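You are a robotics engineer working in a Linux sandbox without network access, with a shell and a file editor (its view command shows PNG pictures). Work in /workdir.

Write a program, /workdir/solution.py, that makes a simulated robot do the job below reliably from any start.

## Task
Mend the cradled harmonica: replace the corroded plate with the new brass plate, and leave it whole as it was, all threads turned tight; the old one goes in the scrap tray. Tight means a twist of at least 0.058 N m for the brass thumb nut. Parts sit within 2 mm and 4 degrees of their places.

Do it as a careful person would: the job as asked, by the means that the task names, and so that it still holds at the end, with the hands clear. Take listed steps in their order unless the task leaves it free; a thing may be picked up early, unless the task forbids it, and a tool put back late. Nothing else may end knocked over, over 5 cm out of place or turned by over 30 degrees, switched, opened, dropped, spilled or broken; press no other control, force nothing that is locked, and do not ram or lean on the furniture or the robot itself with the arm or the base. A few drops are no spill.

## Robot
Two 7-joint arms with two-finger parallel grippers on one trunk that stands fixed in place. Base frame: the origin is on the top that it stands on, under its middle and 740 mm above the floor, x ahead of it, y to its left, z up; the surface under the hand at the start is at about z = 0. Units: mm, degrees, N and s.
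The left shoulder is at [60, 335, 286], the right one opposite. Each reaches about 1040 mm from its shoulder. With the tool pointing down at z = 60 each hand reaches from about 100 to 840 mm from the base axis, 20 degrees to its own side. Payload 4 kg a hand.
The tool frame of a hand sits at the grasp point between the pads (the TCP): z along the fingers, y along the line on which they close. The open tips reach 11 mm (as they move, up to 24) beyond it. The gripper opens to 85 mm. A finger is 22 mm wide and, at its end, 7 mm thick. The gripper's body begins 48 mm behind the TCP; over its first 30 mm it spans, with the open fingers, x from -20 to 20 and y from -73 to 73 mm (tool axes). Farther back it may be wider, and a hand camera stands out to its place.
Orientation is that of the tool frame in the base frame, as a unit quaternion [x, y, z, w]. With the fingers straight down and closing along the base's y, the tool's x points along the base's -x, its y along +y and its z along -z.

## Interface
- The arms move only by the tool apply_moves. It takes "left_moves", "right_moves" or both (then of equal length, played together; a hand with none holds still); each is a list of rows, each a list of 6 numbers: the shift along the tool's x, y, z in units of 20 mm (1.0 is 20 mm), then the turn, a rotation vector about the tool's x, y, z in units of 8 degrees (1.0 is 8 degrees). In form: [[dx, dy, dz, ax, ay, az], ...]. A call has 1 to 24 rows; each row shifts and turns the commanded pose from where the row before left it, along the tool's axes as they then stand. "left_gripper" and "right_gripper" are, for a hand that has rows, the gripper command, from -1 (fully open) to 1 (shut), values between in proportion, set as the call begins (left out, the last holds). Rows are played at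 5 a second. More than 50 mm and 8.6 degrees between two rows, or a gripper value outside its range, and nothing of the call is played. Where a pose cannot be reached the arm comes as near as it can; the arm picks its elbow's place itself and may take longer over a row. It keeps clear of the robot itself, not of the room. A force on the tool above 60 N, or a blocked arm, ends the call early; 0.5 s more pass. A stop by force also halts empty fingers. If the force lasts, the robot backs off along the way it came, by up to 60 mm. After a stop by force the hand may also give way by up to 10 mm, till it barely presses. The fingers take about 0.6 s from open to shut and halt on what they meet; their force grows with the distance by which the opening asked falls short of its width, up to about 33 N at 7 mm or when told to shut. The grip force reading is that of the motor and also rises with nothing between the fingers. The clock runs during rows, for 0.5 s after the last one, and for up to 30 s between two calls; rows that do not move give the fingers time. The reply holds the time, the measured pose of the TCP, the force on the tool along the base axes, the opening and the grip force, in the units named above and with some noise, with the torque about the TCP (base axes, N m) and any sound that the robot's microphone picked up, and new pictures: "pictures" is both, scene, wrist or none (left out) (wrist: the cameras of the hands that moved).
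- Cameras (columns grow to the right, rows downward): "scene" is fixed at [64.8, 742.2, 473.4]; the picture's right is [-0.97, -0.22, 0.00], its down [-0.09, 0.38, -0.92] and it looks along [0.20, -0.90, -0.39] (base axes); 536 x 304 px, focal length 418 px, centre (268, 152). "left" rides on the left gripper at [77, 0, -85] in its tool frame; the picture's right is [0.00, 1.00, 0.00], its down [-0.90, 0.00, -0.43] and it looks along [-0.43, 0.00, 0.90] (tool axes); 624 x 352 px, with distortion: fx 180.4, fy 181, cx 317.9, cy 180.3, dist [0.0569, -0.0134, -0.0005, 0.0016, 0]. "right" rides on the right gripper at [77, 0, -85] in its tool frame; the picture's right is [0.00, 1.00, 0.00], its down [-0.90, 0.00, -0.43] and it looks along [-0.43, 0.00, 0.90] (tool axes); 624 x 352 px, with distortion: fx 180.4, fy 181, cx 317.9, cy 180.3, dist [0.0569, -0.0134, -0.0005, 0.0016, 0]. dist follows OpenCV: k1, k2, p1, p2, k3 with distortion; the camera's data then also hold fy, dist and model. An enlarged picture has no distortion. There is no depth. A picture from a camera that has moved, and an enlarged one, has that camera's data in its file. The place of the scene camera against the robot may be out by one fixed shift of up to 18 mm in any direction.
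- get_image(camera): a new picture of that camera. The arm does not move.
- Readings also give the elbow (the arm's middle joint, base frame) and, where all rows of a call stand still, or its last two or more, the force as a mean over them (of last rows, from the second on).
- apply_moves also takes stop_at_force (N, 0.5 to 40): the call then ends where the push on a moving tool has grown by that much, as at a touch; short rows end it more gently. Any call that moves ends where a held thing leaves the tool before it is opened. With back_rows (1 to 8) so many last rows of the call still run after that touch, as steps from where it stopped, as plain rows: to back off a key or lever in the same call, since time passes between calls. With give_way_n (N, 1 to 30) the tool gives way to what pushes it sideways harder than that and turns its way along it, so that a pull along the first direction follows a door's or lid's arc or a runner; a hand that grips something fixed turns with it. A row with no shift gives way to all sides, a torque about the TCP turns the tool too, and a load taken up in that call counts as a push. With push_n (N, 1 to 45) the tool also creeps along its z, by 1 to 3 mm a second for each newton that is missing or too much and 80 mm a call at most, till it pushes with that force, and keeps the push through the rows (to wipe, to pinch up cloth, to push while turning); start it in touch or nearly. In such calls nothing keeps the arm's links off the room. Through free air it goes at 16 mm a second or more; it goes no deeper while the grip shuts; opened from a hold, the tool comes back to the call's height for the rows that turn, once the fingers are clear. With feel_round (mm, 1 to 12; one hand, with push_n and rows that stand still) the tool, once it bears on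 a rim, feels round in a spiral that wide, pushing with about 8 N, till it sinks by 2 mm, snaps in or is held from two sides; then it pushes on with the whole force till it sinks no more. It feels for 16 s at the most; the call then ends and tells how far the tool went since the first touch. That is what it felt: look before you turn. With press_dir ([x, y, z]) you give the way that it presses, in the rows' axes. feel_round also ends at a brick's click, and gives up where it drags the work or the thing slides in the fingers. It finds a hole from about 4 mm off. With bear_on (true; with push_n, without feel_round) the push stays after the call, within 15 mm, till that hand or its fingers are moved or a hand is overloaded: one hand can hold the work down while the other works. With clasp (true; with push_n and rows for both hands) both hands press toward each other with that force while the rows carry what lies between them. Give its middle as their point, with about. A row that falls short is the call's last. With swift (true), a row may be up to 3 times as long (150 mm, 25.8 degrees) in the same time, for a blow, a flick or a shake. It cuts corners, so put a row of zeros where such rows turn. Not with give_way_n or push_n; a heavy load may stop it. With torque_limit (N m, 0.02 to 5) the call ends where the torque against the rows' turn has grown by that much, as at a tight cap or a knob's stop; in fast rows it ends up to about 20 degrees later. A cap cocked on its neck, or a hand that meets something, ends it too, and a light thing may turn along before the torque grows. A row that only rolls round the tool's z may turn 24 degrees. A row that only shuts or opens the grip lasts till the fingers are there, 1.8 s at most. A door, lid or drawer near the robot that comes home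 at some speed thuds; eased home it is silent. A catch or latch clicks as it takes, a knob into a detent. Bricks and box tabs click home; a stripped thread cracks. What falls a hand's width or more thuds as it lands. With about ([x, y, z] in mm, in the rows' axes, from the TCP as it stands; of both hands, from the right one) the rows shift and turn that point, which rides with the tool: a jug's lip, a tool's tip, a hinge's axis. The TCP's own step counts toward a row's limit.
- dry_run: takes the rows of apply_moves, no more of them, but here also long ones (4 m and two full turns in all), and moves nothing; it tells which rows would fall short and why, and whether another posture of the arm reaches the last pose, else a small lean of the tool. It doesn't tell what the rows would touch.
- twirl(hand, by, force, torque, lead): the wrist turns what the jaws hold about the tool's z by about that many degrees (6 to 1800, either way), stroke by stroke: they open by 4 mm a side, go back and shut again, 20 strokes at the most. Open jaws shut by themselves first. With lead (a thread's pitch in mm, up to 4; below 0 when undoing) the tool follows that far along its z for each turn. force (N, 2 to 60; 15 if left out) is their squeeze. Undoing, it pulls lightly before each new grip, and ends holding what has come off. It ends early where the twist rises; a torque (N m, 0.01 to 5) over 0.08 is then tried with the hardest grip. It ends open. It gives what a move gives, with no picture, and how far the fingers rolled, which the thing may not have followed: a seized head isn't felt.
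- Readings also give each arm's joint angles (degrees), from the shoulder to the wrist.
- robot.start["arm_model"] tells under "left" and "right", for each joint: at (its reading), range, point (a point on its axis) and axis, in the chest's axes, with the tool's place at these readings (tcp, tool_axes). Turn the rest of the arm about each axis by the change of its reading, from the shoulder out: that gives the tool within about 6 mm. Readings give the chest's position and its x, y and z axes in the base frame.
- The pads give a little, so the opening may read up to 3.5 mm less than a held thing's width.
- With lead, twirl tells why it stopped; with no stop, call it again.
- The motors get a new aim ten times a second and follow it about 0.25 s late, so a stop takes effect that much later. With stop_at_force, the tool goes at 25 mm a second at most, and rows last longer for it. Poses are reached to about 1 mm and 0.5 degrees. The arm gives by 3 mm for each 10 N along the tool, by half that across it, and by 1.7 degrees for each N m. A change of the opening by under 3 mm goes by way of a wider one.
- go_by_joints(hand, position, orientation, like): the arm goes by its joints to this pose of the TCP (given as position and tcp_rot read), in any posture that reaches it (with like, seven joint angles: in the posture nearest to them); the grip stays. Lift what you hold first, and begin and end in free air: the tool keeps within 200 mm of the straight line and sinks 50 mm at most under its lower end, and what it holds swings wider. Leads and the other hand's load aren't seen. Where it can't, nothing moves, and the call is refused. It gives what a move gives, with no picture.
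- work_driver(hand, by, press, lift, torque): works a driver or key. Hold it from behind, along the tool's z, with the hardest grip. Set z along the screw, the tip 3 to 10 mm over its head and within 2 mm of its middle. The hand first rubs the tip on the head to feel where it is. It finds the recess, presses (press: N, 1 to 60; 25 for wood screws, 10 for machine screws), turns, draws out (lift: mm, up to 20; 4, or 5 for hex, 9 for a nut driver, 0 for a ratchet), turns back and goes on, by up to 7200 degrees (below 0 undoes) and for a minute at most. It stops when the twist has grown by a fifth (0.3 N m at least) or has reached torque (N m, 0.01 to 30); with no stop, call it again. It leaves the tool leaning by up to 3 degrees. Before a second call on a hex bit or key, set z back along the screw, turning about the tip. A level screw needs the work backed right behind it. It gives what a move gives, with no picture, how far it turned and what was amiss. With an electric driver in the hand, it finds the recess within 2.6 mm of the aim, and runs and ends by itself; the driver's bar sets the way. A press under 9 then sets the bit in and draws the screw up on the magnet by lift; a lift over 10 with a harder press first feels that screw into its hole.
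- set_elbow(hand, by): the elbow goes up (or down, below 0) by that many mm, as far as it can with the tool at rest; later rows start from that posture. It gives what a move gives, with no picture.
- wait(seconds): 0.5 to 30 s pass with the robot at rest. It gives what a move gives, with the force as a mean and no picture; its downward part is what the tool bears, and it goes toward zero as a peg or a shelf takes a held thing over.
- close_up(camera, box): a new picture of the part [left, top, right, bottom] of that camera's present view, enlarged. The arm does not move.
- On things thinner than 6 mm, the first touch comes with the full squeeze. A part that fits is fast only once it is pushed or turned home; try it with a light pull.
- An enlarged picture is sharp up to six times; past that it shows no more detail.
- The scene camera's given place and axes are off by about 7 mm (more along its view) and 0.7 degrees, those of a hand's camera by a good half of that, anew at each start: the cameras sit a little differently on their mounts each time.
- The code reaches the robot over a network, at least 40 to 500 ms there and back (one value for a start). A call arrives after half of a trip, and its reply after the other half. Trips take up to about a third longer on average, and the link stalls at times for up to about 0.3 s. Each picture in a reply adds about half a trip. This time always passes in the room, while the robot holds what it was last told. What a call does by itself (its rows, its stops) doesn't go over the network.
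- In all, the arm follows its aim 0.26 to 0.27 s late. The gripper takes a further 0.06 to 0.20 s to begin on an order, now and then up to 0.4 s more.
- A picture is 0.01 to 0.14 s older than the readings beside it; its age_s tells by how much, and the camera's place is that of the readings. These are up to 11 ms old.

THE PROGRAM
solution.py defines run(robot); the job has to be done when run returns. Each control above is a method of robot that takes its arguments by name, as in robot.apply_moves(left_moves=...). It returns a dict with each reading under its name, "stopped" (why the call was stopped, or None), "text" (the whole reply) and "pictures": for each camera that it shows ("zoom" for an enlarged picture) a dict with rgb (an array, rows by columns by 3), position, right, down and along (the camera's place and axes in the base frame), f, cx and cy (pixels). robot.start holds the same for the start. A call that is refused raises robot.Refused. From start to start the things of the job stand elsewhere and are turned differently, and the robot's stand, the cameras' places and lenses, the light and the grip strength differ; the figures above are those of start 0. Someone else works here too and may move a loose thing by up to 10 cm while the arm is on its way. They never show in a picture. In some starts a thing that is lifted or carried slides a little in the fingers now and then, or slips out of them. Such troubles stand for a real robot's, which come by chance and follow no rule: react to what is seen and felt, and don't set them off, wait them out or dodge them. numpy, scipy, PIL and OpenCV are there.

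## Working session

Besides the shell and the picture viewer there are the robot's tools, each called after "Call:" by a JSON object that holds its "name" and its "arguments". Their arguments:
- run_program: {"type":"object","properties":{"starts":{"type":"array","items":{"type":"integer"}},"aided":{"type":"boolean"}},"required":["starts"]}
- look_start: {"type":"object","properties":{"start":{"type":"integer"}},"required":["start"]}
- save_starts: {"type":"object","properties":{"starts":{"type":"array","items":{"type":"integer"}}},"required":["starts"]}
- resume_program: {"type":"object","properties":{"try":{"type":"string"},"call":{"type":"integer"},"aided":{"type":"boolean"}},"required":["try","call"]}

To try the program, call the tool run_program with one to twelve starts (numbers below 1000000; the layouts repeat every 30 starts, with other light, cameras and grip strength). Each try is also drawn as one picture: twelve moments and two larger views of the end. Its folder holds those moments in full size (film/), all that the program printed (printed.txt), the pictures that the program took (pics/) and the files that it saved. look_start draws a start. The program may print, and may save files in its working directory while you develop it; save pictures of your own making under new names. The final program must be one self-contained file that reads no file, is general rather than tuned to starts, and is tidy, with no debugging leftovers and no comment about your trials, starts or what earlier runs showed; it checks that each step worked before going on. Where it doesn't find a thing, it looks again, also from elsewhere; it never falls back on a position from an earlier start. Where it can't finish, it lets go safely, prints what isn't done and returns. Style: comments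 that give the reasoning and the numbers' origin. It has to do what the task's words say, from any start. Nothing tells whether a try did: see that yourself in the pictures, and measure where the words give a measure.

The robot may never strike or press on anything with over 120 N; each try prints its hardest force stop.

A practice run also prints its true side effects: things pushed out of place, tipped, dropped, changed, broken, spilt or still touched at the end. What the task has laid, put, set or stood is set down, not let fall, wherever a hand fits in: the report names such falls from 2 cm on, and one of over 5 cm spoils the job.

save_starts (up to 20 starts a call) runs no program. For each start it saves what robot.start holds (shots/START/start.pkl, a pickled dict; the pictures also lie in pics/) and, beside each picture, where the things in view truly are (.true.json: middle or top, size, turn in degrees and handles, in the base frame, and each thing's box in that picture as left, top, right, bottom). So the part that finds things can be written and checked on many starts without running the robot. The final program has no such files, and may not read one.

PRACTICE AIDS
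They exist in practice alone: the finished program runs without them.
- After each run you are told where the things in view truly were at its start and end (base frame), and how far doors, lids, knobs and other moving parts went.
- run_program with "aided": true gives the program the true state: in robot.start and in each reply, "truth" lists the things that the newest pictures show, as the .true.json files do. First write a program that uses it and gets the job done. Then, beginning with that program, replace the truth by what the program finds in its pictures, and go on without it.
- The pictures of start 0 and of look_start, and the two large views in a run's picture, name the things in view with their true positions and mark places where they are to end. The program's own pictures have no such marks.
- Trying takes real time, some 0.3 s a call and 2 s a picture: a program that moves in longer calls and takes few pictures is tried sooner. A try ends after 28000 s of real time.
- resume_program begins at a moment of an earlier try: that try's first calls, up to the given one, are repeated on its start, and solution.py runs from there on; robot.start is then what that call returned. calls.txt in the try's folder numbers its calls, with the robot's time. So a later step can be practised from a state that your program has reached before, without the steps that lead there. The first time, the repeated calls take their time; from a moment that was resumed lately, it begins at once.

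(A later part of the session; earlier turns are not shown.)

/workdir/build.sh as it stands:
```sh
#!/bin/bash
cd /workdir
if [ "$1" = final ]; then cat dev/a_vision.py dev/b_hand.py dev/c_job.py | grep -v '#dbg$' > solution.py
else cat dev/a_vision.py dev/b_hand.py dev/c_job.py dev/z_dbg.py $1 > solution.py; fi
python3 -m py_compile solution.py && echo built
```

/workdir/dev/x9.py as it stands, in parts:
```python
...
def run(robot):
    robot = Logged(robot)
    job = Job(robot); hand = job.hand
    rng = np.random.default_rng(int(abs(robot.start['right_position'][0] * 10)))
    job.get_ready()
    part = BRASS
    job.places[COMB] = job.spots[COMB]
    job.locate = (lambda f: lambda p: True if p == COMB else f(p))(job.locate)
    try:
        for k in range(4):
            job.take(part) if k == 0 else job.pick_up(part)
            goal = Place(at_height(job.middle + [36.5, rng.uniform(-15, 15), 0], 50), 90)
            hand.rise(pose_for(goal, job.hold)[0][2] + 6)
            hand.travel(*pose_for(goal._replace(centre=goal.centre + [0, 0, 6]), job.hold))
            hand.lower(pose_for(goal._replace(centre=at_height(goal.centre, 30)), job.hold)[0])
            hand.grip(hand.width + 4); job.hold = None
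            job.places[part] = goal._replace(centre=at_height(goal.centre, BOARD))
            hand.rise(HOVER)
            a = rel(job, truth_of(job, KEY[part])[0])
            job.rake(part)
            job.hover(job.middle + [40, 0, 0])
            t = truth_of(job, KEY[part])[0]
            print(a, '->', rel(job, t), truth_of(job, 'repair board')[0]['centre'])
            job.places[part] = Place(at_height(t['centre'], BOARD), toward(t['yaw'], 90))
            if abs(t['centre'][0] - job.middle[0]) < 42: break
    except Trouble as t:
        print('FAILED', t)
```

```bash
cd /workdir && cat dev/b_hand.py
```

```text
# ---------------------------------------------------------------- moving

SHOULDER = np.array([60.0, -335.0, 286.0])
WRIST = 309.5
CAMERA = np.array([77.0, 0.0, -85.0])
STILL = [[0.0] * 6]
HOVER = 90.0
RIGHT_REST = ([280, 50, 235], 90, 0, [60, 22, 0, 90, 0, 68, 30])
LEFT_REST = ([290, 570, 340], 0, 0, [-46, 3, 0, 97, 0, 80, 46])


def facing(heading, lean=0.0):
    """The tool pointing down; a lean swings the fingers toward the heading."""
    return Rot.from_euler("ZY", [heading + 180, 180 + lean], degrees=True)


def tip_reach(width):
    """How far the fingertips stand beyond the TCP at this opening."""
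    return float(np.interp(width, [14, 30, 40, 60, 85], [24.4, 23.4, 22.4, 18.6, 10.9]))


def in_reach(point, heading, lean=0.0):
    """The elbow's range keeps the wrist 243 to 735 mm from the shoulder; the trunk and the arms' feet take 120 mm.

    The upper arm (421 mm) stands straight up when the wrist is a forearm (314 mm) from the point
    above the shoulder. There joints 1 and 3 wind up against each other, so the wrist keeps away.
    """
    turn = facing(heading, lean)
    wrist = point - turn.apply([0, 0, WRIST])
    posts = (SHOULDER, SHOULDER * [1, -1, 1], SHOULDER * 0)
    clear = all(apart(p, post) > 120 for p in (point, point + turn.apply(CAMERA), wrist) for post in posts)
    return clear and 248 < np.linalg.norm(wrist - SHOULDER) < 726 and np.linalg.norm(wrist - SHOULDER - [0, 0, 421]) > 345


def pose_for(place, hold):
    """The hand's (point, heading, lean) when what it holds is at this place."""
    return place.centre + frame(place).apply(hold.shift), place.heading, place.pitch + hold.lean


class Hand:
    """One hand. Rows are relative to the commanded pose, so that pose is tracked as the aim."""

    def __init__(self, robot, side):
        self.robot, self.side = robot, side
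        self.z_error = 0.0
        self.mount = np.zeros(6)
        self.held_width = None
        self.heading = 90.0
        self.lens = robot.start["pictures"][side]
        self.read(robot.start)
        self.anchor()

    def read(self, reply):
        self.reply = reply
        own = {key[len(self.side) + 1:]: value for key, value in reply.items() if key.startswith(self.side)}
        self.p = np.array(own["position"], float) - [0, 0, self.z_error]
        self.turn = Rot.from_quat(own["tcp_rot"])
        ahead = self.turn.apply([1, 0, 0])
        self.heading += (heading_of(ahead) - self.heading + 180) % 360 - 180
        self.lean = np.degrees(np.arcsin(ahead[2]))
        self.width, self.joints = own["grip_width"], own["joint angles"]
        self.force = np.array(own.get("mean force", own["ft_force"]), float)

    def anchor(self):
        self.aim, self.aim_turn = self.p, self.turn

    def play(self, rows, width=None, **how):
        """Plays rows; returns why they were cut short, or None."""
        if width is not None:
            how[f"{self.side}_gripper"] = float(np.clip(1 - 2 * width / 85, -1, 1))
        for first in range(0, len(rows), 24):
            some = np.array(rows[first:first + 24], float)
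            # Halfway through the rows' roll is within half a turn of wherever they stop.
            self.heading -= 4 * some[:, 5].sum()
            self.read(self.robot.apply_moves(**{f"{self.side}_moves": some.tolist()}, **how))
            stop = self.reply["stopped"] or ("out of reach" if "out of reach" in self.reply["text"] else None)
            trace(self, rows, width, how)  #dbg
            # After a stop, and in calls that push, the robot aims anew from where the tool is.
            if stop or "push_n" in how:
                self.anchor()
            if self.held_width and (self.width < self.held_width - 3 or "left the tool" in (stop or "")):
                self.held_width = None
                raise Slipped("it slipped out of the fingers")
            if stop:
                return stop
        return None

    def move(self, point, heading=None, lean=0.0, step=25.0, width=None, still=0):
        """A straight move through free air; without a heading the hand doesn't turn."""
        point, start = np.array(point, float), self.aim_turn
        turn = start if heading is None else facing(heading, lean)
        swing = np.radians([0, 0, 0 if heading is None else heading - self.heading])
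        rest = (start.inv() * Rot.from_rotvec(-swing) * turn).as_rotvec()
        angle = np.degrees(np.linalg.norm(swing) + np.linalg.norm(rest))
        n = int(np.ceil(max(np.linalg.norm(point - self.aim) / step, angle / 8, 1)))
        turns = [Rot.from_rotvec(swing * i / n) * start * Rot.from_rotvec(rest * i / n) for i in range(n + 1)]
        rows = [np.r_[a.inv().apply(point - self.aim) / (20 * n), (a.inv() * b).as_rotvec(degrees=True) / 8]
                for a, b in zip(turns, turns[1:])]
        among_things = point[2] < min(HOVER - 1, self.aim[2] + 3)
        self.aim, self.aim_turn = point, turn
        stop = self.play(rows + STILL * still, width, **({"stop_at_force": 4} if among_things else {}))
        # Nearly shut fingers that have touched something count as holding it, and their leaving ends the call.
        if "left the tool" in (stop or ""):
            return self.move(point, heading, lean, step, still=still)
        if stop:
            raise Stopped(f"a move was stopped ({stop})")
        # Each reading is the aim plus scatter, so a share of it keeps the tracked aim from drifting.
        self.aim = point + 0.3 * (self.p - point)
        self.aim_turn = turn * Rot.from_rotvec(0.3 * (turn.inv() * self.turn).as_rotvec())

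    def swing(self, point, heading, lean, posture):
        """Goes there by the joints, into the posture nearest to the given one."""
        self.heading = heading
        self.read(self.robot.go_by_joints(hand=self.side, position=list(map(float, point)), like=posture,
                                          orientation=facing(heading, lean).as_quat().tolist()))
        self.anchor()
        trace(self, [], None, {'swing': 1})  #dbg
        if self.reply["stopped"]:
            raise Stopped(f"a move was stopped ({self.reply['stopped']})")

    def lower(self, point):
        """Goes down to the point; tells whether it met something before."""
        try:
            self.move(point, step=12)
        except Stopped:
            return True
        return False

    def settle(self, point, heading, lean=0.0, across=0.7, high=0.7, askew=0.6):
        """Every move lands with about 0.5 mm of scatter, so it is repeated till it lands close enough."""
        for attempt in range(40):
            slack = 1 + max(0, attempt - 12) * 0.06
            if (apart(self.p, point) < across * slack and abs(self.p[2] - point[2]) < high * slack
                    and np.degrees((facing(heading, lean).inv() * self.turn).magnitude()) < askew * slack):
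                return
            self.move(point, heading, lean, step=4)
        raise Trouble("the hand doesn't come to rest where it should")

    def roll(self, angle, width=None, **how):
        """Turns about the tool's z, clockwise from above; with a width, the fingers go there first."""
        n = max(int(np.ceil(abs(angle) / (8 if "about" in how else 24))), 1)
        self.aim_turn = self.aim_turn * Rot.from_euler("z", angle, degrees=True)
        return self.play(STILL * (width is not None) + [[0, 0, 0, 0, 0, angle / (8 * n)]] * n, width, **how)

    def rise(self, z, step=15.0):
        if z > self.p[2] + 1:
            self.move(at_height(self.p, z), step=step)

    def travel(self, point, heading, lean=0.0, width=None):
        """Up, across and down, so that nothing is swept off the board."""
        # Leaning takes joint 6 through zero, from where rows can bring the wrist back flipped.
        if not self.held_width and (self.joints[5] < 3 or abs(self.joints[4]) > 85):
            self.rise(170)
            self.swing(*RIGHT_REST)
        z = max(min(self.p[2], HOVER), point[2])
        if min(z, HOVER) > self.p[2] + 3:
            self.rise(min(z, HOVER))
        if abs(self.heading - heading) > 60 and abs(self.lean) < 2 and not self.held_width:
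            self.roll(self.heading - heading)
        self.move(at_height(point, z), heading, lean, width=width, still=1)
        if z > point[2] + 1:
            self.move(point, step=15, still=1)

    def nose(self, way, force, distance):
        """Creeps up (1) or down (-1). Unlike rows, this has next to no sideways scatter."""
        # The robot creeps by about 2.2 mm a second, or 0.45 mm a row, for each newton.
        rows = int(np.clip(distance / (0.45 * force), 3, 12))
        before = self.p[2]
        self.play(STILL * rows, push_n=force, press_dir=self.turn.inv().apply([0, 0, way]).tolist())
        return way * (self.p[2] - before)

    def sink(self, z, force=1.5):
        """Sinks to z; tells whether the tool came to bear on something before."""
        for _ in range(40):
            left = self.p[2] - z
            if left < 0.3:
                return False
            if self.nose(-1, force, 0.8 * left) < 0.25 and self.force[2] > 0.4 * force:
                break
        return True

    def rub(self):
        """Presses lightly and goes round a square of 4 mm, so that what rests on a rim slides into its place."""
        legs = ((1, 1), (-2, 0), (0, -2), (2, 0), (0, 2), (-1, -1))
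        self.play([[x / 40, y / 40, 0, 0, 0, 0] for x, y in legs for _ in range(4)], push_n=1.5)

    def sweep(self, way):
        """Slides the fingertips along what they rest on; gives up at a force that would move the board."""
        goal = self.p + way
        for _ in range(12):
            rest = at_height(goal - self.p, 0)
            if np.linalg.norm(rest) < 2 or np.hypot(*self.force[:2]) > 3:
                return
            row = self.turn.inv().apply(rest) / max(np.linalg.norm(rest) / 12, 1) / (20 * 4)
            self.play([[*row, 0, 0, 0]] * 4, push_n=1, press_dir=self.turn.inv().apply([0, 0, -1]).tolist())

    def draw_up(self, z):
        """Rises to z unless the load is caught; a pull of 3 N harms nothing."""
        while self.p[2] < z:
            if self.nose(1, 3, z - self.p[2] + 1) < 0.3:
                return False
        return True

    def grip(self, width):
        self.held_width = None
        self.play(STILL * 2, width)

    def twirl(self, **how):
        reply = self.robot.twirl(hand=self.side, **how)
        self.read(reply)
        self.anchor()
        log("twirl", {k: v for k, v in reply.items() if not k.startswith(("left", "right", "chest", "text", "truth", "pictures"))}, self.heading)  #dbg
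        return reply

    def look(self):
        return View(self.robot.get_image(camera=self.side)["pictures"][self.side], self.mount, bool(self.held_width))

    def look_at(self, point, half=0.0):
        """A close-up of the place, at least so many mm to each side; 104 px of the view is six times."""
        axes = self.turn.apply([[0, 1, 0], [-0.903, 0, -0.43], [-0.43, 0, 0.903]])
        wide = View({**self.lens, "position": self.p + self.turn.apply(CAMERA),
                     "right": axes[0], "down": axes[1], "along": axes[2]}, self.mount)
        corners = wide.pixels(point + np.array([[-1, -1, 0], [-1, 1, 0], [1, -1, 0], [1, 1, 0]]) * half)
        middle = wide.pixels(point)
        low, high = np.minimum(corners.min(0), middle - [52, 36]), np.maximum(corners.max(0), middle + [52, 36])
        box = [int(v) for v in (*np.clip(low, 0, [600, 330]), *np.clip(high, 20, [624, 352]))]
        return View(self.robot.close_up(camera=self.side, box=box)["pictures"]["zoom"], self.mount)
```

```bash
cd /workdir && sed -n 1,400p dev/c_job.py
```

```text
# ---------------------------------------------------------------- the job

NUT_TIPS = 48.2
SWING = 157.5
TRAY_RIMS = (20, 23, 26, 29)
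TWIST = 0.11
MEETING = Place(np.array([320.0, 80.0, 160.0]), 90, 20)
LEFT_POSTURE = [-46, 46, -30, 137, -60, 52]
STOOLS = {SILVER: COVER, OLD: COMB, BRASS: COMB}


class Job:
    def __init__(self, robot):
        self.robot = robot
        self.hand, self.left = Hand(robot, "right"), Hand(robot, "left")
        self.studs = None
        self.tray = None
        self.spots = {}
        self.places = {}
        self.hold = None
        self.skew = 0.0

    @property
    def middle(self):
        return self.studs.mean(0)

    @property
    def heading(self):
        return heading_of(self.studs[0] - self.studs[1])

    # ------------------------------------------------------------ looking

    def hover(self, target, earlier=None):
        """Brings the camera as straight over the target as it goes, but 65 mm or more from an earlier view."""
        hand, options = self.hand, []
        for heading, ahead, aside in product((90, 135, 180), (-20, 0, 35, 70), range(-140, 141, 35)):
            eye = target + along(heading) * ahead + along(heading + 90) * aside
            point = at_height(eye - along(heading) * CAMERA[0], HOVER)
            if earlier is None or apart(eye, earlier.eye) > 65:
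                cost = np.hypot(1.2 * ahead, aside) + abs(heading - hand.heading) / 9 + apart(point, self.middle) / 20
                options.append((cost, point, heading))
        for _, point, heading in sorted(options, key=lambda option: option[0]):
            if in_reach(point, heading):
                return hand.travel(point, heading)
        raise Trouble("the hand can't get to where it has to look")

    def overlook(self, near):
        """Yields at one high viewpoint after another round the place."""
        for heading, shift in ((180, (0, 0)), (90, (0, 0)), (180, (-50, -130)), (180, (-50, 130))):
            point = at_height(near - along(heading) * 35, 235) + [*shift, 0]
            while not in_reach(point, heading):
                point += 0.1 * (np.array([280, 30, 235]) - point)
            self.hand.travel(point, heading)
            yield

    def pinpoint(self, find, guess):
        """A hole's place in space, from two viewpoints, or None; also the pictures."""
        self.hover(guess)
        first = self.hand.look_at(guess, 28)
        a = find(first, [guess] + [first.slide(guess, z) for z in range(4, 60, 9)], 15)
        if a is None:
            return None, [first]
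        self.hover(a, first)
        second = self.hand.look_at(a, 28)
        b = find(second, [first.slide(a, z) for z in a[2] + np.arange(-16, 17, 4)], 2.5)
        return None if b is None else crossing(first, a, second, b), [first, second]

    def measure(self, part, guess):
        """The place of the part, from its two holes and its red dot, or None if it isn't near the guess."""
        holes, dots, shift = [], [], 0
        for near, outward in zip(holes_of(part, guess)[::-1], (guess.heading + 180, guess.heading)):
            hole, views = self.pinpoint(partial(find_hole, part), near + shift)
            if hole is None:
                return None
            holes.insert(0, hole)
            dots.insert(0, max(redness(view, hole, outward) for view in views))
            shift = along(outward) * (along(outward) @ (hole - near))
        if dots[1] > dots[0] + 0.25:
            holes.reverse()
        axis = holes[0] - holes[1]
        span = np.linalg.norm(axis)
        tipped = 180 * (max(dots) < 0.35 and part != OLD)
        face = np.mean(holes, 0)
        place = Place(face - [0, 0, part.top if tipped else part.face], heading_of(axis),
                      np.degrees(np.arcsin(axis[2] / span)), tipped)
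        log("measure", part.name, place.centre, place.heading, place.pitch, "span", span, "dots", np.array(dots))  #dbg
        # All parts have the same holes, so those of the harmonica and of the other parts are ruled out.
        taken = any(apart(face, there.centre) < 4 and abs(face[2] - there.centre[2] - other.face) < 1
                    for other, there in self.places.items() if other != part)
        seated = apart(place.centre, self.middle) < 2 and place.centre[2] < part.seat + 2
        return None if abs(span - 2 * HALF_SPAN) > 1.5 or taken or seated else place

    def measure_nut(self, nut, guess):
        """The nut's place, whichever way up it is, or None if it isn't near the guess."""
        near = guess.centre + [0, 0, nut.top]
        top, views = self.pinpoint(partial(find_ring, NUT_RINGS), near)
        log("nut top", top)  #dbg
        if top is None:
            place = find_lying_nut(views[0], near, 15)
        else:
            boss_up = any(ring_map(view, top, BOSS_RING, 0.5, 6)[2].max() > 0.45 for view in views)
            place = Place(top - [0, 0, nut.top], guess.heading, tipped=180 * boss_up)
        return place if place and apart(place.centre, self.other_nut(nut)) > 6 else None

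    def other_nut(self, nut):
        end = 1 - NUTS.index(nut)
        return self.places[NUTS[end]].centre if NUTS[end] in self.places else self.studs[end]

    def guesses(self, part):
        """Yields where the part may be: first where it was left, then what looks like it from high up."""
        last = self.places[part]
        yield last
        for _ in self.overlook(last.centre):
            if part in NUTS:
                near = at_height(last.centre, BOARD + part.top)
                found = find_nuts(self.hand.look_at(near, 140), near, 140, 4)
                found = [last._replace(centre=top - [0, 0, part.top]) for top in found
                         if apart(top, self.other_nut(part)) > 10]
            else:
                fits = find_boxes(self.hand.look(), last.centre, 170, (12, 28, 44), (LENGTH, part.width), part.colour, 6)
                known = [self.middle] + [there.centre for other, there in self.places.items() if other != part]
                fits.sort(key=lambda fit: 0.4 * (min(apart(fit[1].centre, k) for k in known) < 8) - fit[0])
                found = [Place(box.centre, toward(box.heading, last.heading)) for _, box in fits]
            yield from found[:3]

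    def locate(self, part):
        """Finds the part; tells whether it lies level and as high as it was left."""
        last = self.places[part]
        for guess in self.guesses(part):
            place = (self.measure_nut if part in NUTS else self.measure)(part, guess)
            if place:
                # The height that it was left at is known better than two pictures can tell it.
                level = abs(place.centre[2] - last.centre[2]) < 2 and abs(place.pitch) < 1.2
                self.places[part] = place._replace(centre=at_height(place.centre, last.centre[2]), pitch=0) if level else place
                return level
        self.rake(part)
        raise Trouble(f"the {part.name} isn't to be seen")

    def locate_tray(self):
        """Finds the tray; returns the picture."""
        for _ in self.overlook(self.tray.centre):
            view = self.hand.look()
            (score, tray), = find_boxes(view, self.tray.centre, 250, TRAY_RIMS, TRAY, "red", 1)
            if score > 0.6:
                self.tray = tray
                return view
        raise Trouble("the scrap tray isn't to be seen")

    def sight_stud(self, end, z=HOVER, reach=6.0):
        """Measures a stud, or the nut on it. From 94 mm back the camera sees past the end of a held part."""
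        bare = NUTS[end] in self.places
        guess, heading = at_height(self.studs[end], STUD_TIP if bare else NUT_SEAT + NUT_HEIGHT + 1), self.heading
        self.hand.travel(at_height(guess - along(heading) * 94, z), heading)
        view = self.hand.look_at(guess, 25)
        middle = find_ring(STUD_RINGS if bare else NUT_RINGS, view, [guess], reach)
        if middle is None:
            raise Lost("the harmonica isn't where it was")
        self.studs[end] = at_height(middle, STUD_TIP)
        return view

    def measure_studs(self, z=HOVER, reach=6.0):
        """Measures both studs; returns the pictures."""
        views = [self.sight_stud(end, z, reach) for end in (1, 0)][::-1]
        log("studs", self.studs.ravel(), apart(*self.studs))  #dbg
        if abs(apart(*self.studs) - 2 * HALF_SPAN) > 1.5:
            raise Lost("the studs aren't to be made out")
        return views

    def find_harmonica(self, near, reach, heading, confirm):
        """Tries what looks like the harmonica's topmost part from high up, till a closer look confirms it."""
        top = next((part for part in (COVER, SILVER, COMB, OLD, BRASS) if part not in self.places), COVER)
        for _ in self.overlook(near):
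            for _, box in find_boxes(self.hand.look(), near, reach, (30, 43), (LENGTH + 3, top.width + 3), top.colour, 3):
                self.studs = at_height(box.centre, STUD_TIP) + np.outer([1, -1], along(toward(box.heading, heading))) * HALF_SPAN
                with suppress(Lost):
                    return confirm()
        raise Trouble("the harmonica isn't to be seen")

    def touch(self, point, heading, highest, lowest):
        """The height at which the nearly shut fingertips come to bear, or None if they get down to the lowest."""
        hand, tips = self.hand, tip_reach(4)
        hand.travel(at_height(point, HOVER), heading, width=4)
        hand.settle(at_height(point, highest + 4 + tips), heading, across=0.5, high=1.5)
        touched = hand.sink(lowest + tips)
        log("felt", touched, hand.p[2] - tips)  #dbg
        return hand.p[2] - tips if touched else None

    def feel(self, point, highest, lowest):
        height = self.touch(point, self.heading, highest, lowest)
        self.hand.rise(HOVER)
        return height

    # ------------------------------------------------------------ getting ready

    def clear_left_arm(self):
        self.left.rise(340, step=40)
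        self.left.swing(*LEFT_REST)

    def survey(self):
        """Finds the harmonica, and the rough places of the brass plate and the tray."""
        area = np.array([255.0, 30.0, 0.0])
        self.hand.rise(310, step=25)
        self.find_harmonica(area, 330, 90, self.calibrate)
        next(self.overlook(area))
        view = self.hand.look()
        (_, brass), = find_boxes(view, area, 330, [RAIL + BRASS.top], (LENGTH, BRASS.width), BRASS.colour, 1)
        (_, self.tray), = find_boxes(view, area, 330, TRAY_RIMS, TRAY, "red", 1)
        self.places[BRASS] = Place(at_height(brass.centre, RAIL), brass.heading)

    def calibrate(self):
        """Fits the error of the camera's mount to eight sightings of one nut, then measures both."""
        hand, top = self.hand, NUT_SEAT + NUT_HEIGHT
        hand.mount = np.zeros(6)
        hand.travel(at_height(self.middle + [73, 0, 0], 150), 180, width=36)
        (_, box), = find_boxes(hand.look(), self.middle, 25, [44], (166, 32), "metal", 1)
        self.studs = at_height(box.centre, STUD_TIP) + np.outer([1, -1], along(box.heading)) * HALF_SPAN
        end = int(self.middle[1] > 70)
        guess = at_height(self.studs[end], top)
        poses = [(180, (73, 0, 100)), (180, (73, 0, 40)), (180, (-10, 0, 45)), (90, (80, 55, 40)),
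                 (90, (80, -55, 40)), (90, (-60, 0, 40)), (10, (30, 0, 40)), (90, (73, 0, 40))]
        sightings = []

        def misfit(x):
            errors = [x[:6] / [4, 4, 5, 0.4, 0.4, 0.4]]
            for view, pixel in sightings:
                view.remount(x[:6])
                miss = view.pixels(at_height(x[6:], top)) - pixel
                errors.append(miss / view.lens * np.linalg.norm(view.eye - guess) / 0.1)
            return np.concatenate(errors)

        for tried, (heading, offset) in enumerate(poses):
            hand.travel(guess - facing(heading).apply(offset), heading, width=60)
            view = hand.look_at(guess, 25)
            hole = find_ring(NUT_RINGS, view, [guess], 18)
            if hole is not None:
                sightings.append((view, view.pixels(hole)))
                fit = least_squares(misfit, np.r_[hand.mount, hole[:2]], loss="soft_l1", f_scale=3)
                hand.mount, guess = fit.x[:6], at_height(fit.x[6:], top)
            elif tried - len(sightings) >= 2:
                raise Lost("there is no nut on it")
        log("mount", hand.mount, "nut", guess, "misfit", np.abs(fit.fun[6:]).max() * 0.1)  #dbg
        self.studs += at_height(guess - self.studs[end], 0)
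        hand.grip(36)
        dots = [redness(view, at_height(stud, COVER.seat + COVER.top), self.heading + turn)
                for view, stud, turn in zip(self.measure_studs(reach=16), self.studs, (0, 180))]
        log("dots", dots)  #dbg
        if dots[1] > dots[0] + 0.25:
            self.studs = self.studs[::-1].copy()

    def plan_spots(self):
        """Picks bare places on the board for what is still on the harmonica, the long parts first."""
        next(self.overlook(self.middle + [30, 0, 0]))
        room = FreeRoom(self.hand.look_at(at_height(self.middle + [45, 0, 0], BOARD), 170), self.middle)
        for part, near in zip((COMB, COVER, *NUTS), (self.middle, self.middle, *self.studs)):
            if part not in self.places:
                sizes = [(30, 50)] if part in NUTS else [(LENGTH + 8, 36), (30, 62)]
                self.spots[part] = room.claim(near, self.heading, sizes)

    def touch_board(self):
        """The readings of height are off by up to 2 mm, which is more than a plate is thick."""
        self.plan_spots()
        height = self.feel(self.spots[COMB].centre, BOARD + 4, BOARD - 4)
        if height is None or height > BOARD + 3:
            raise Trouble("the board isn't at the height that it should be")
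        self.hand.z_error += height - BOARD
        self.hand.read(self.hand.reply)
        self.hand.anchor()

    def get_ready(self):
        self.clear_left_arm()
        for _ in range(3):
            try:
                self.survey()
                return self.touch_board()
            except Trouble as trouble:
                print(f"Getting ready: {trouble}")
                log("SETBACK", "ready", trouble)  #dbg
        raise Trouble("the things of the job can't be made out")

    # ------------------------------------------------------------ taking up and putting down

    def close_on(self, part, place, lean):
        """Squeezes with about 25 N and notes how the part lies in the hand."""
        hand = self.hand
        hand.grip(part.width - (5 if part in NUTS else 7))
        hand.play(STILL * 2)
        shift = frame(place).inv().apply(hand.p - place.centre)
        log("grasp", part.name, hand.width, "shift", shift, "lean", lean)  #dbg
        if abs(hand.width - part.width) > (1.5 if abs(lean) > 20 else 1.0):
            raise Trouble(f"the fingers missed the {part.name}")
        hand.held_width, self.hold = hand.width, Hold(shift * [1, 0, 1], lean)

    def comes_free(self, part, rise):
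        """Draws the held part up. If it sticks or brings more than its own weight along, it is put back."""
        hand, start = self.hand, self.hand.p[2]
        free = hand.draw_up(start + rise)
        hand.play(STILL * 4)
        log("pull", part.name, free, hand.force[2])  #dbg
        if free and -hand.force[2] < (0.7 if part in NUTS else 1.5):
            return True
        hand.sink(start)
        return False

    def lift(self, part, place):
        """Straight up till clear of the studs, then level at carrying height."""
        hand = self.hand
        point, heading, lean = pose_for(Place(at_height(place.centre, CARRY), place.heading), self.hold)
        on_studs = apart(place.centre, self.middle) < LENGTH and place.centre[2] > 24
        if not self.comes_free(part, max(on_studs * (STUD_TIP + 1 - place.centre[2]), 3)):
            raise Trouble(f"the {part.name} is caught")
        hand.rise(point[2], step=10)
        if place.pitch:
            hand.move(at_height(point, hand.p[2]), heading, lean)
        state(self)  #dbg

    def lift_off(self, part):
        """Takes the topmost part off the studs."""
        hand = self.hand
        self.measure_studs()
        place = Place(at_height(self.middle, part.seat), self.heading)
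        point = place.centre - facing(place.heading).apply([0, self.skew, part.tips + tip_reach(part.width)])
        hand.travel(point + [0, 0, 10], place.heading, width=part.width + 6)
        hand.settle(point, place.heading, across=0.5, high=0.3, askew=0.3)
        self.close_on(part, place, 0.0)
        log("side force", hand.force)  #dbg
        self.lift(part, place)
        # The fingers centre what they hold, so its holes show what sideways error the camera has left.
        with suppress(Trouble):
            self.skew = self.holes_in_hand(part)[:, 1].mean()
        try:
            self.sight_stud(0, hand.p[2])
        except Lost:
            hand.settle(at_height(point, hand.p[2]), place.heading)
            hand.sink(point[2] - 3)
            hand.rub()
            hand.grip(part.width + 8)
            self.hold = None
            raise Trouble(f"the studs came up with the {part.name}") from None

    def grips(self, part):
        """Yields (place, hold) for the grips within reach, the plainest first."""
        place, tips = self.places[part], tip_reach(part.width)
        if part in NUTS:
            headings = [place.heading, heading_of(-along(place.heading))] if place.tipped == 90 else [90, 180, 135, 45]
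            choices = [(place._replace(heading=heading), offset) for heading in headings for offset in (0, 7, -7)]
        else:
            choices = [(place, offset) for offset in (0, 35, -35, 60, -60, 80, -80)]
        upright, steep = [0, -6, 6, -12, 12, 20], [35, -30, 25, -25]
        kinds = [upright] if part not in STOOLS else [steep] if place.centre[2] < BOARD + 2.5 else [upright, steep]
        for (place, offset), leans in product(choices, kinds):
            for lean in leans:
                sin, cos = np.sin(np.radians(lean)), np.cos(np.radians(lean))
                corner = np.clip(0.3 * lean, -8, 8) * (part not in NUTS)
                hold = Hold(np.array([offset - tips * sin + corner * cos, 0, tips * cos + 11 * abs(sin)]), lean)
                if all(in_reach(*pose_for(at._replace(centre=at_height(at.centre, z)), hold))
                       for at in (place, self.parking(part)) for z in (at.centre[2], CARRY)):
                    yield place, hold, offset == 0 == lean
                    break

    def pick_up(self, part):
        """Takes a loose part wherever the fingers get down beside it; tells whether the grip is a plain one."""
        hand, blocked = self.hand, 0
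        for _ in range(18):
            before = self.places[part].centre
            level = self.locate(part)
            blocked *= apart(before, self.places[part].centre) < 5
            grip = next(islice(self.grips(part), blocked, None), None)
            if grip is None:
                break
            place, hold, plain = grip
            # A plate that has to be taken anew goes on its stool, which the laden hand can't look for.
            stool = self.places.get(STOOLS.get(part))
            if stool and blocked < 2 and not (plain and level) and apart(stool.centre, place.centre) > 12:
                self.locate(STOOLS[part])
            down, heading, lean = pose_for(place, hold)
            hand.travel(at_height(down, max(HOVER, down[2] + 30)), heading, lean, part.width + 6)
            above = down + [0, 0, part.top + 4]
            if not hand.lower(above):
                hand.settle(above, heading, lean, across=0.7, high=2.5)
                hand.sink(down[2] + part.tips)
            overlap = down[2] + part.top - hand.p[2]
            log("overlap", hold.shift[0], lean, overlap)  #dbg
            if overlap > (1.1 if abs(hold.lean) > 20 else 0.6 * (part.top - part.tips)):
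                self.close_on(part, place, hold.lean)
                self.lift(part, place)
                return plain and level
            hand.rise(HOVER)
            blocked += 1
            if place.centre[2] < BOARD + 6:
                self.rake(part)
        raise Trouble(f"the fingers don't get down beside the {part.name}")

    def set_down(self, part, place, clearance=8.0, force=2.5):
        """Carries what is held there, sinks till it rests and lets go."""
        hand = self.hand
        point, heading, lean = pose_for(place, self.hold)
        hand.travel(at_height(point, max(hand.p[2], point[2] + clearance)), heading, lean)
        hand.lower(point + [0, 0, clearance])
```

```bash
cd /workdir && sed -n 400,740p dev/c_job.py
```

```text
        hand.lower(point + [0, 0, clearance])
        hand.sink(point[2] - place.centre[2] - 3, force)
        log("set down", part.name, hand.p[2] - point[2])  #dbg
        self.places[part] = place
        hand.grip(hand.width + 4.5)
        self.hold = None
        hand.move(hand.p + [0, 0, 10], step=5)

    def parking(self, part):
        """Where a part waits. A plate goes on a thicker part, so that the fingertips get below it."""
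        if part not in STOOLS:
            return self.spots[part]
        under = self.places[STOOLS[part]]
        return under._replace(centre=under.centre + [0, 0, STOOLS[part].top])

    def park(self, part):
        if part in self.places:
            self.pick_up(part)
        else:
            if part not in STOOLS:
                self.plan_spots()
            self.lift_off(part)
        self.set_down(part, self.parking(part))

    def tip(self, nut):
        """Gives the held nut a quarter turn: it is taken anew leaning one way and put down leaning the other."""
        hand = self.hand
        back, ahead = (Hold([0, 0, 6.6] - facing(0, lean).apply([-6.5, 0, 20]), lean) for lean in (50, -35))
        benches = [Place(at_height(self.middle + [85, -y, 0], BOARD), 90) for y in (0, 30, 60)]
        bench = next((at for at in benches if in_reach(*pose_for(at, ahead))), benches[-1])
        self.set_down(nut, bench)
        point, heading, lean = pose_for(bench, back)
        hand.rise(HOVER)
        hand.travel(point + [0, 0, 20], heading, lean, nut.width + 6)
        hand.settle(point + [0, 0, 20], heading, lean, high=2.5)
        hand.sink(point[2] - 3)
        log("tip grip", hand.p - point)  #dbg
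        self.close_on(nut, bench, lean)
        self.hold = ahead
        self.set_down(nut, bench, 14)

    def turn_over(self, part):
        """The left hand takes the held part by its end, rolls half a turn and gives it back."""
        hand, left = self.hand, self.left
        axis, up = frame(MEETING).apply([[1, 0, 0], [0, 0, 1]])
        end = MEETING.centre + up * part.top / 2 + axis * (LENGTH / 2 - 5)
        before, after = (90, -70, LEFT_POSTURE + [-12]), (-90, 70, LEFT_POSTURE + [168])
        point, heading, lean = pose_for(MEETING, self.hold)
        try:
            left.swing(end + 80 * axis, *before)
            hand.travel(point, heading, lean)
            left.swing(end, *before)
            left.grip(part.width - 7)
            if left.width < part.width - 3:
                raise Trouble(f"the left hand missed the {part.name}")
            hand.grip(part.width + 20)
            hand.move(point + 45 * up, heading, lean)
            left.swing(end, *after)
            state(self)  #dbg
            hand.move(*pose_for(MEETING, Hold(np.array([0, 0, tip_reach(part.width) - 7]), 0.0)), step=10, still=1)
            self.close_on(part, MEETING, 0.0)
        finally:
            left.grip(85)
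            left.swing(end + 80 * axis, *after)
            left.swing(*LEFT_REST)
        self.set_down(part, self.parking(part), 16)

    def rake(self, part, side=1):
        """A long part that may stand or lie against the cradle is pushed away from it, slantwise by one end."""
        hand, place, axes = self.hand, self.places[part], frame(Place(self.middle, self.heading))
        ahead, aside, _ = axes.inv().apply(place.centre - self.middle)
        if part in NUTS or abs(ahead) > LENGTH or abs(aside) > 48:
            return
        forward, outward = axes.apply(np.diag(np.copysign(1, [ahead, side * aside, 0]))[:2])
        end = min(holes_of(part, place), key=lambda hole: hole @ forward)
        start = end - 35 * forward + max(31 - (end - self.middle) @ outward, 0) * outward
        self.touch(start, heading_of(outward * np.sign(-outward[0])), STUD_TIP - 4, -4)
        hand.sweep(35 * forward)
        hand.sweep(30 * forward + 35 * outward)
        state(self)  #dbg
        hand.rise(HOVER)

    def take(self, part):
        """Gets the part into the upright hand, by its middle and the right way up; till then it takes it anew."""
        for _ in range(6):
            plain, tipped = self.pick_up(part), self.places[part].tipped
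            if tipped and part in NUTS:
                self.tip(part)
            elif not plain:
                self.set_down(part, self.parking(part))
            elif tipped:
                self.turn_over(part)
            else:
                return
        raise Trouble(f"the {part.name} can't be got straight into the hand")

    # ------------------------------------------------------------ the plates, the comb and the cover

    def in_tray(self):
        """The plate's place on the tray's floor, tilted if the hand gets there in no other way."""
        for pitch in (0, -4, 4, -8, 8, -12, 12, -16, 16, -22, 22):
            place = Place(self.tray.centre - [0, 0, 16], toward(self.tray.heading, self.hand.heading), pitch)
            if all(in_reach(*pose_for(place._replace(centre=place.centre + [0, 0, up]), self.hold)) for up in (0, 55)):
                return place
        raise Trouble("the scrap tray is out of reach")

    def lies_in_tray(self, part, view):
        """Whether the plate shows in the tray with its corners inside the rim (194 by 64 mm)."""
        (score, box), = find_boxes(view, self.tray.centre, 30, [self.tray.centre[2] - 14], (LENGTH, part.width), part.colour, 1)
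        corners = box.centre + frame(box).apply([[x * LENGTH / 2, y * part.width / 2, 0] for x, y in product((-1, 1), (-1, 1))])
        inside = np.abs(frame(self.tray).inv().apply(corners - self.tray.centre))[:, :2]
        log("in tray", score, inside.max(0))  #dbg
        return score > 0.5 and (inside < [97, 32]).all()

    def scrap(self, part):
        """Lays the old plate in the tray, unless it lies there."""
        hand, view = self.hand, self.locate_tray()
        if part not in self.places:
            self.lift_off(part)
        elif self.lies_in_tray(part, view):
            return
        else:
            self.take(part)
        goal = self.in_tray()
        dip = LENGTH / 2 * abs(np.sin(np.radians(goal.pitch)))
        hand.travel(*pose_for(goal._replace(centre=at_height(goal.centre, CARRY + dip)), self.hold))
        if not tray_is_at(hand.look(), self.tray):
            raise Trouble("the scrap tray isn't where it was")
        self.set_down(part, goal, 20 + dip, 5 if goal.pitch else 2.5)
        # Open fingers nearly fill the tray's width and could take it along.
        hand.grip(20)
        if not self.lies_in_tray(part, self.locate_tray()):
            raise Trouble(f"the {part.name} isn't in the tray")

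    def holes_in_hand(self, part):
        """The held part's holes in the tool's axes. Their distance shows whether it has tilted."""
        hand = self.hand
        guesses = [hand.p + hand.turn.apply([x, 0, self.hold.shift[2] - part.face]) for x in (HALF_SPAN, -HALF_SPAN)]
        holes = [find_hole(part, hand.look_at(guess), [guess], 8) for guess in guesses]
        if holes[0] is None or holes[1] is None or abs(apart(*holes) - 2 * HALF_SPAN) > 2.8:
            raise Trouble(f"the {part.name} has slid in the fingers")
        log("in hand", hand.turn.inv().apply(np.array(holes) - hand.p).ravel(), "span", apart(*holes))  #dbg
        return hand.turn.inv().apply(np.array(holes) - hand.p)

    def install(self, part):
        """Lowers a part over the studs."""
        hand = self.hand
        if part not in self.places:
            return
        self.measure_studs()
        self.take(part)
        depth = self.hold.shift[2]
        for attempt in range(4):
            before = self.studs[0].copy()
            self.sight_stud(0, CARRY + depth)
            if attempt or apart(before, self.studs[0]) > 0.7:
                self.measure_studs(CARRY + depth)
            near, far = self.holes_in_hand(part)
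            heading = self.heading + np.degrees(np.arctan2(near[1] - far[1], 2 * HALF_SPAN))
            inside = near - (near - far) / np.linalg.norm(near - far) * HALF_SPAN
            point = at_height(self.middle - facing(heading).apply(inside), STUD_TIP + 3.5 + depth)
            hand.move(at_height(point, hand.p[2]), heading, step=8)
            hand.settle(point, heading, across=0.4, high=1.2, askew=0.3)
            hand.sink(part.seat + depth - 3)
            log("fit", part.name, hand.p[2] - depth - part.seat, (hand.p - point)[:2])  #dbg
            if 1.3 < hand.p[2] - depth - part.seat < 5:
                hand.rub()
                log("rubbed", hand.p[2] - depth - part.seat)  #dbg
            if hand.p[2] - depth < part.seat + 1.3:
                hand.grip(part.width + 8)
                self.hold = None
                del self.places[part]
                state(self)  #dbg
                return
            if not self.comes_free(part, CARRY + depth - hand.p[2]):
                break
        raise Trouble(f"the {part.name} doesn't go over the studs")

    # ------------------------------------------------------------ the nuts

    def regrip(self, nut, heading, squeeze=9):
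        """Lets go, rolls back to the heading and takes hold again round the stud's axis."""
        hand = self.hand
        hand.held_width = None
        if abs(hand.heading - heading) > 5:
            hand.roll(hand.heading - heading, 21)
        hand.settle(at_height(self.studs[NUTS.index(nut)], NUT_TIPS + tip_reach(14)), heading, askew=1.5)
        hand.grip(squeeze)
        if not 11.5 < hand.width < 15.5:
            raise Trouble(f"the fingers missed the {nut.name}")

    def reach_for(self, nut, heading):
        """Brings the open fingers over a nut that sits on its stud."""
        end = NUTS.index(nut)
        self.sight_stud(end)
        self.hand.travel(at_height(self.studs[end], HOVER), heading, width=22)

    def unscrew(self, nut):
        hand = self.hand
        if nut in self.places:
            return self.park(nut)
        self.plan_spots()
        self.reach_for(nut, 90 - SWING)
        for stroke in range(12):
            self.regrip(nut, 90 - SWING, 9 if stroke else 0)
            hand.roll(-2 * SWING)
            if stroke < 6:
                continue
            hand.held_width, self.hold = hand.width, Hold(np.array([0, 0, hand.p[2] - NUT_FREE]), 0.0)
            if self.comes_free(nut, 2.5):
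                hand.draw_up(CARRY + self.hold.shift[2])
                return self.set_down(nut, self.parking(nut))
            self.hold = None
        raise Trouble(f"the {nut.name} doesn't come off")

    def start_nut(self, nut):
        """Sets the held nut on its stud and gives it the first turn, pressing lightly."""
        hand, end, depth, heading = self.hand, NUTS.index(nut), self.hold.shift[2], 90 + SWING
        for _ in range(4):
            self.sight_stud(end, CARRY + depth)
            guess = hand.p + hand.turn.apply([0, 0, depth - nut.top])
            hole = find_ring(NUT_RINGS[:1], hand.look_at(guess), [guess], 6)
            if hole is None or apart(hole, guess) > 2.5:
                raise Trouble(f"the {nut.name} has slid in the fingers")
            inside = hand.turn.inv().apply(hole - hand.p)
            point = at_height(self.studs[end] - facing(heading).apply(inside), STUD_TIP + 3 + depth)
            hand.travel(at_height(point, hand.p[2]), heading)
            hand.settle(point, heading, across=0.35, high=1.2)
            hand.sink(NUT_FREE + depth - 6)
            log("nut foot", hand.p[2] - depth, (hand.p - point)[:2], "inside", inside)  #dbg
            hand.roll(2 * SWING, push_n=2, about=inside.tolist())
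            if not self.comes_free(nut, 2.5):
                self.hold = None
                del self.places[nut]
                return
            hand.draw_up(CARRY + depth)
        raise Trouble(f"the {nut.name} doesn't go onto its stud")

    def screw_on(self, nut):
        hand = self.hand
        if nut in self.places:
            self.take(nut)
            self.start_nut(nut)
        else:
            self.reach_for(nut, 90 + SWING)
        for _ in range(9):
            self.regrip(nut, 90 + SWING)
            if hand.roll(2 * SWING, torque_limit=0.06):
                break
        state(self)  #dbg
        self.regrip(nut, 180)
        for _ in range(4):
            reply = hand.twirl(by=360, force=60, torque=TWIST)
            state(self)  #dbg
            if "twist" in (reply["stopped"] or "") and abs(reply["fingers rolled"]) < 25:
                break
        else:
            raise Trouble(f"the {nut.name} doesn't get tight")
        hand.grip(24)
        top = self.feel(self.studs[NUTS.index(nut)], NUT_FREE + nut.top, nut.seat)
        if top is None or abs(top - nut.seat - nut.top) > 1.2:
            raise Trouble(f"the {nut.name} isn't down on the cover")

    # ------------------------------------------------------------ the whole

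    def let_go(self, part):
        """Frees the hand: what it holds goes to its waiting place, or else is put down where it is."""
        hand = self.hand
        with suppress(Trouble):
            # What has tilted in the fingers hangs lower, so it is carried higher.
            if self.hold and hand.held_width and self.comes_free(part, 3):
                hand.draw_up(CARRY + 8 + self.hold.shift[2])
                self.set_down(part, self.parking(part))
        with suppress(Slipped):
            if self.hold and hand.held_width:
                hand.sink(self.hold.shift[2] - 3)
        if hand.p[2] < HOVER - 5 or self.hold:
            hand.grip(hand.width + 6)
            hand.rise(HOVER)

    def recover(self, part, trouble):
        """Gets the hand free after a setback and notes where things are to be looked for."""
        hand = self.hand
        self.let_go(part)
        if self.hold:
            under = hand.p - frame(Place(hand.p, hand.heading)).apply(self.hold.shift)
            self.places[part], self.hold = Place(at_height(under, BOARD), heading_of(along(hand.heading))), None
            if self.fell_home(part):
                del self.places[part]
        if isinstance(trouble, Lost):
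            self.find_harmonica(self.middle, 130, self.heading, partial(self.measure_studs, reach=16))

    def fell_home(self, part):
        """What slips out right over the studs may simply have slid back down them."""
        home = self.studs[NUTS.index(part)] if part in NUTS else self.middle
        if apart(self.places[part].centre, home) > 6:
            return False
        if part in NUTS:
            self.locate(part)
            return apart(self.places[part].centre, home) < 1.2 and self.places[part].centre[2] < STUD_TIP - 1
        top = self.feel(home, STUD_TIP + part.top, part.seat - 2)
        return top is not None and abs(top - part.seat - part.top) < 0.9

    def persist(self, step, part):
        for _ in range(6):
            try:
                step(part)
                return self.hand.rise(HOVER)
            except Trouble as trouble:
                print(f"{part.name}: {trouble}")
                log("SETBACK", step.__name__, part.name, trouble)  #dbg
                state(self)  #dbg
                self.recover(part, trouble)
        raise Trouble(f"six tries with the {part.name} failed")

    def mend(self):
        steps = ([("unscrew", self.unscrew, nut) for nut in NUTS[::-1]]
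                 + [("take off", self.park, part) for part in (COVER, SILVER, COMB)]
                 + [("scrap", self.scrap, OLD)]
                 + [("put on", self.install, part) for part in (BRASS, COMB, SILVER, COVER)]
                 + [("tighten", self.screw_on, nut) for nut in NUTS[::-1]]
                 + [("check on", self.scrap, OLD)])
        try:
            self.get_ready()
            while steps:
                self.persist(*steps[0][1:])
                steps.pop(0)
            print("The harmonica is mended and the corroded plate is in the tray.")
        except (Trouble, self.robot.Refused) as trouble:
            print(f"Stopped: {trouble}. Not done:", ", ".join(f"{verb} the {part.name}" for verb, _, part in steps))
            with suppress(Trouble, self.robot.Refused):
                self.let_go(steps[0][2])
                self.hand.rise(HOVER + 60)


def run(robot):
    robot = Logged(robot)  #dbg
    Job(robot).mend()
```

```bash
cd /workdir && cat dev/z_dbg.py dev/x4.py dev/x5.py lg.sh; ls runs | tail -20
```

```text
np.set_printoptions(precision=2, suppress=True, linewidth=200)
_LOG = open('log.txt', 'w', buffering=1)
_S = {'truth': {}, 'n': 0, 'pic': 0, 'last': {}, 'p': np.zeros(3)}
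def log(*a):
    print(*[round(float(x), 3) if isinstance(x, (float, np.floating)) else x for x in a], file=_LOG)
def trace(h, rows, width, how):
    l = h.reply
    ex = [x[:160] for x in l['text'].split('\n') if x and not x.startswith(('left_', 'right_', 'clock', 'chest', 'left joints', 'right joints'))]
    log('  #%d t%.0f n%d' % (_S['n'], l['clock'], len(rows)), {k[:6]: (round(v, 2) if isinstance(v, float) else v) for k, v in how.items() if k != 'press_dir'} or '', 'p' if h.side=='right' else 'LEFT', h.p.round(1), 'h%.1f' % h.heading, 'F', h.force.round(1), 'T', l[h.side+'_torque'], 'w', h.width, 'g', l[h.side+'_grasp_force'], 'J', [int(v) for v in l[h.side+'_joint angles']], ex or '')
def _short(x):
    w = x['name'].split()
    return '%s %s y%d t%d z%s' % (w[0][:4] + w[-1][:1], [int(v) for v in x['centre']], x['yaw'], x['tilt'], [int(v) for v in x['foot_top_z']])
class Logged:
    def __init__(s, r): s.r = r; s.start = r.start; s.Refused = r.Refused
    def __getattr__(s, k):
        f = getattr(s.r, k)
        def g(**a):
            rep = f(**a); _S['n'] += 1
            if rep.get('truth'):
                _S['truth'] = rep['truth']
                if 'right_position' in rep: _S['p'] = np.array(rep['right_position'])
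                for x in rep['truth']:
                    if 'yaw' not in x or not any(n in x['name'] for n in ('plate', 'comb', 'cover', 'board', 'scrap tray')): continue
                    old = _S.setdefault('pos', {}).get(x['name']); _S['pos'][x['name']] = x['centre']
                    if old and apart(old, x['centre']) > 5 and apart(x['centre'], _S['p']) > 8 and x['centre'][2] < 50:
                        log('JUMP', x['name'], old, '->', _short(x), 'call', _S['n'], 'hand', _S['p'])
                nuts = [x for x in rep['truth'] if 'nut' in x['name']]
                for x in nuts:
                    seen = _S.setdefault('nuts', [])
                    if min([apart(x['centre'], q) for q in seen] + [99]) > 5 and apart(x['centre'], _S['p']) > 8 and len(seen) > 1:
                        log('JUMP nut', _short(x), 'call', _S['n'], 'hand', _S['p'])
                    seen.append(x['centre'])
            if k in ('get_image', 'close_up'): log('  #%d %s' % (_S['n'], k), a.get('box', ''))
            return rep
        return g
def state(job):
    now = sorted(_short(x) for x in _S['truth'] if 'centre' in x and any(n in x['name'] for n in ('plate', 'comb', 'cover', 'nut', 'board', 'scrap tray')))
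    log('TRUE', ' | '.join(x for x in now if x not in _S['last']))
    _S['last'] = set(now)

import json, os
def truth_of(job, key):
    job.hand.look()
    return [x for x in _S['truth'] if key in x['name'] and 'centre' in x]
KEY = {COVER: 'top cover', SILVER: 'silver', COMB: 'comb', OLD: 'corroded', BRASS: 'brass plate', NUTS[0]: 'nut', NUTS[1]: 'nut'}
def drop_at(job, part, point):
    """carry toward the point and open the fingers"""
    hand = job.hand
    hand.move(at_height(point, hand.p[2]), 90 if part in NUTS else None)
    hand.grip(hand.width + 9)
    hand.grip(hand.width)
    t = min(truth_of(job, KEY[part]), key=lambda x: apart(x['centre'], point), default=None)
    log('DROP', part.name, (point - job.middle)[:2], t and _short(t))
    return t and 'at %s t%d' % (np.round(np.subtract(t['centre'], at_height(job.middle, 0))).astype(int).tolist(), t['tilt'])
def run(robot):
    robot = Logged(robot)
    job = Job(robot)
    rng = np.random.default_rng(int(abs(robot.start['right_position'][0] * 10)) + SEED)
    job.clear_left_arm(); job.survey(); job.touch_board()
    for nut in NUTS[::-1]:
        job.persist(job.unscrew, nut)
    try:
        for part in (COVER, SILVER, COMB):
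            for k in range(COUNT[part]):
                if part not in STOOLS: job.plan_spots()
                job.lift_off(part)
                way = job.parking(part).centre - job.middle
                d = rng.uniform(3, 42)
                how = drop_at(job, part, job.middle + way / np.linalg.norm(way[:2]) * d)
                t0 = job.hand.reply['clock']
                job.recover(part, None)
                job.persist(job.install, part)
                t, = truth_of(job, KEY[part])
                print(part.name, round(d), how, 'ok' if t['tilt'] < 3 and abs(t['yaw'] + 90) < 4 else 'WRONG', round(job.hand.reply['clock'] - t0), 's')
            if not any(COUNT[p] for p in (COVER, SILVER, COMB)[(COVER, SILVER, COMB).index(part) + 1:]): break
            job.persist(job.park, part)
    except Trouble as t:
        print('FAILED', part.name, round(d), how, t)
SEED = 0
COUNT = {COVER: 2, SILVER: 2, COMB: 2}

import json, os
from PIL import Image
def truth_of(job, key):
    job.hand.look()
    return [x for x in _S['truth'] if key in x['name'] and 'centre' in x]
def snap(job, name, point, half, heading=180, lean=55, dist=130):
    hand = job.hand
    turn = facing(heading, lean)
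    eye_dir = turn.apply([-0.43, 0, 0.903])
    p = point - eye_dir * dist - turn.apply(CAMERA)
    log('snap at', p, in_reach(p, heading, lean))
    hand.travel(at_height(p, 150), heading, 0)
    hand.move(p, heading, lean)
    v = hand.look_at(point, half)
    Image.fromarray(v.rgb.astype(np.uint8)).save(name + '.png')
    hand.move(at_height(p, 150), heading, 0)
def run(robot):
    robot = Logged(robot)
    job = Job(robot); hand = job.hand
    rng = np.random.default_rng(int(abs(robot.start['right_position'][0] * 10)))
    job.clear_left_arm(); job.survey(); job.touch_board()
    nut = NUTS[1]
    job.persist(job.unscrew, nut)
    try:
        for k in range(14):
            job.take(nut)
            way = job.parking(nut).centre - job.studs[1]
            d = rng.uniform(3, 47)
            point = job.studs[1] + way / np.linalg.norm(way[:2]) * d
            hand.move(at_height(point, hand.p[2]), 90)
            hand.grip(hand.width + 9)
            log('DROP', round(d), point, [_short(x) for x in truth_of(job, 'nut')])
            job.recover(nut, None)
            next(job.overlook(job.studs[1]))
            t = min(truth_of(job, 'nut'), key=lambda x: apart(x['centre'], job.studs[1]))
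            print(round(d), _short(t))
            if t['tilt'] > 20:
                v = hand.look_at(np.array(t['centre']), 25)
                job.hover(np.array(t['centre']))
                v = hand.look_at(np.array(t['centre']), 25)
                Image.fromarray(v.rgb.astype(np.uint8)).save('tipped.png')
                break
    except Trouble as t:
        print('FAILED', round(d), t)
#!/bin/bash
# summary of a run's log
for d in "$@"; do echo "== $d"; grep -E "${P:-SETBACK|JUMP|measure|twirl|felt|^fit|overlap|set down|in tray|nut foot|tray sides|touch}" $d/log.txt | cut -c1-${W:-170}; done
034_start37
034_start41
035_start15
035_start19
035_start20
035_start21
035_start22
035_start23
036_start21
037_start21
037_start24
037_start25
038_start26
038_start28
038_start31
039_start26
039_start28
039_start31
040_start26
040_start28
```

```bash
cd /workdir && cp -r dev dev_v5 && sed -i 's/0\], 50), 90)/0], 62), 90)/' dev/x9.py && ./build.sh dev/x9.py
```

```text
built
```

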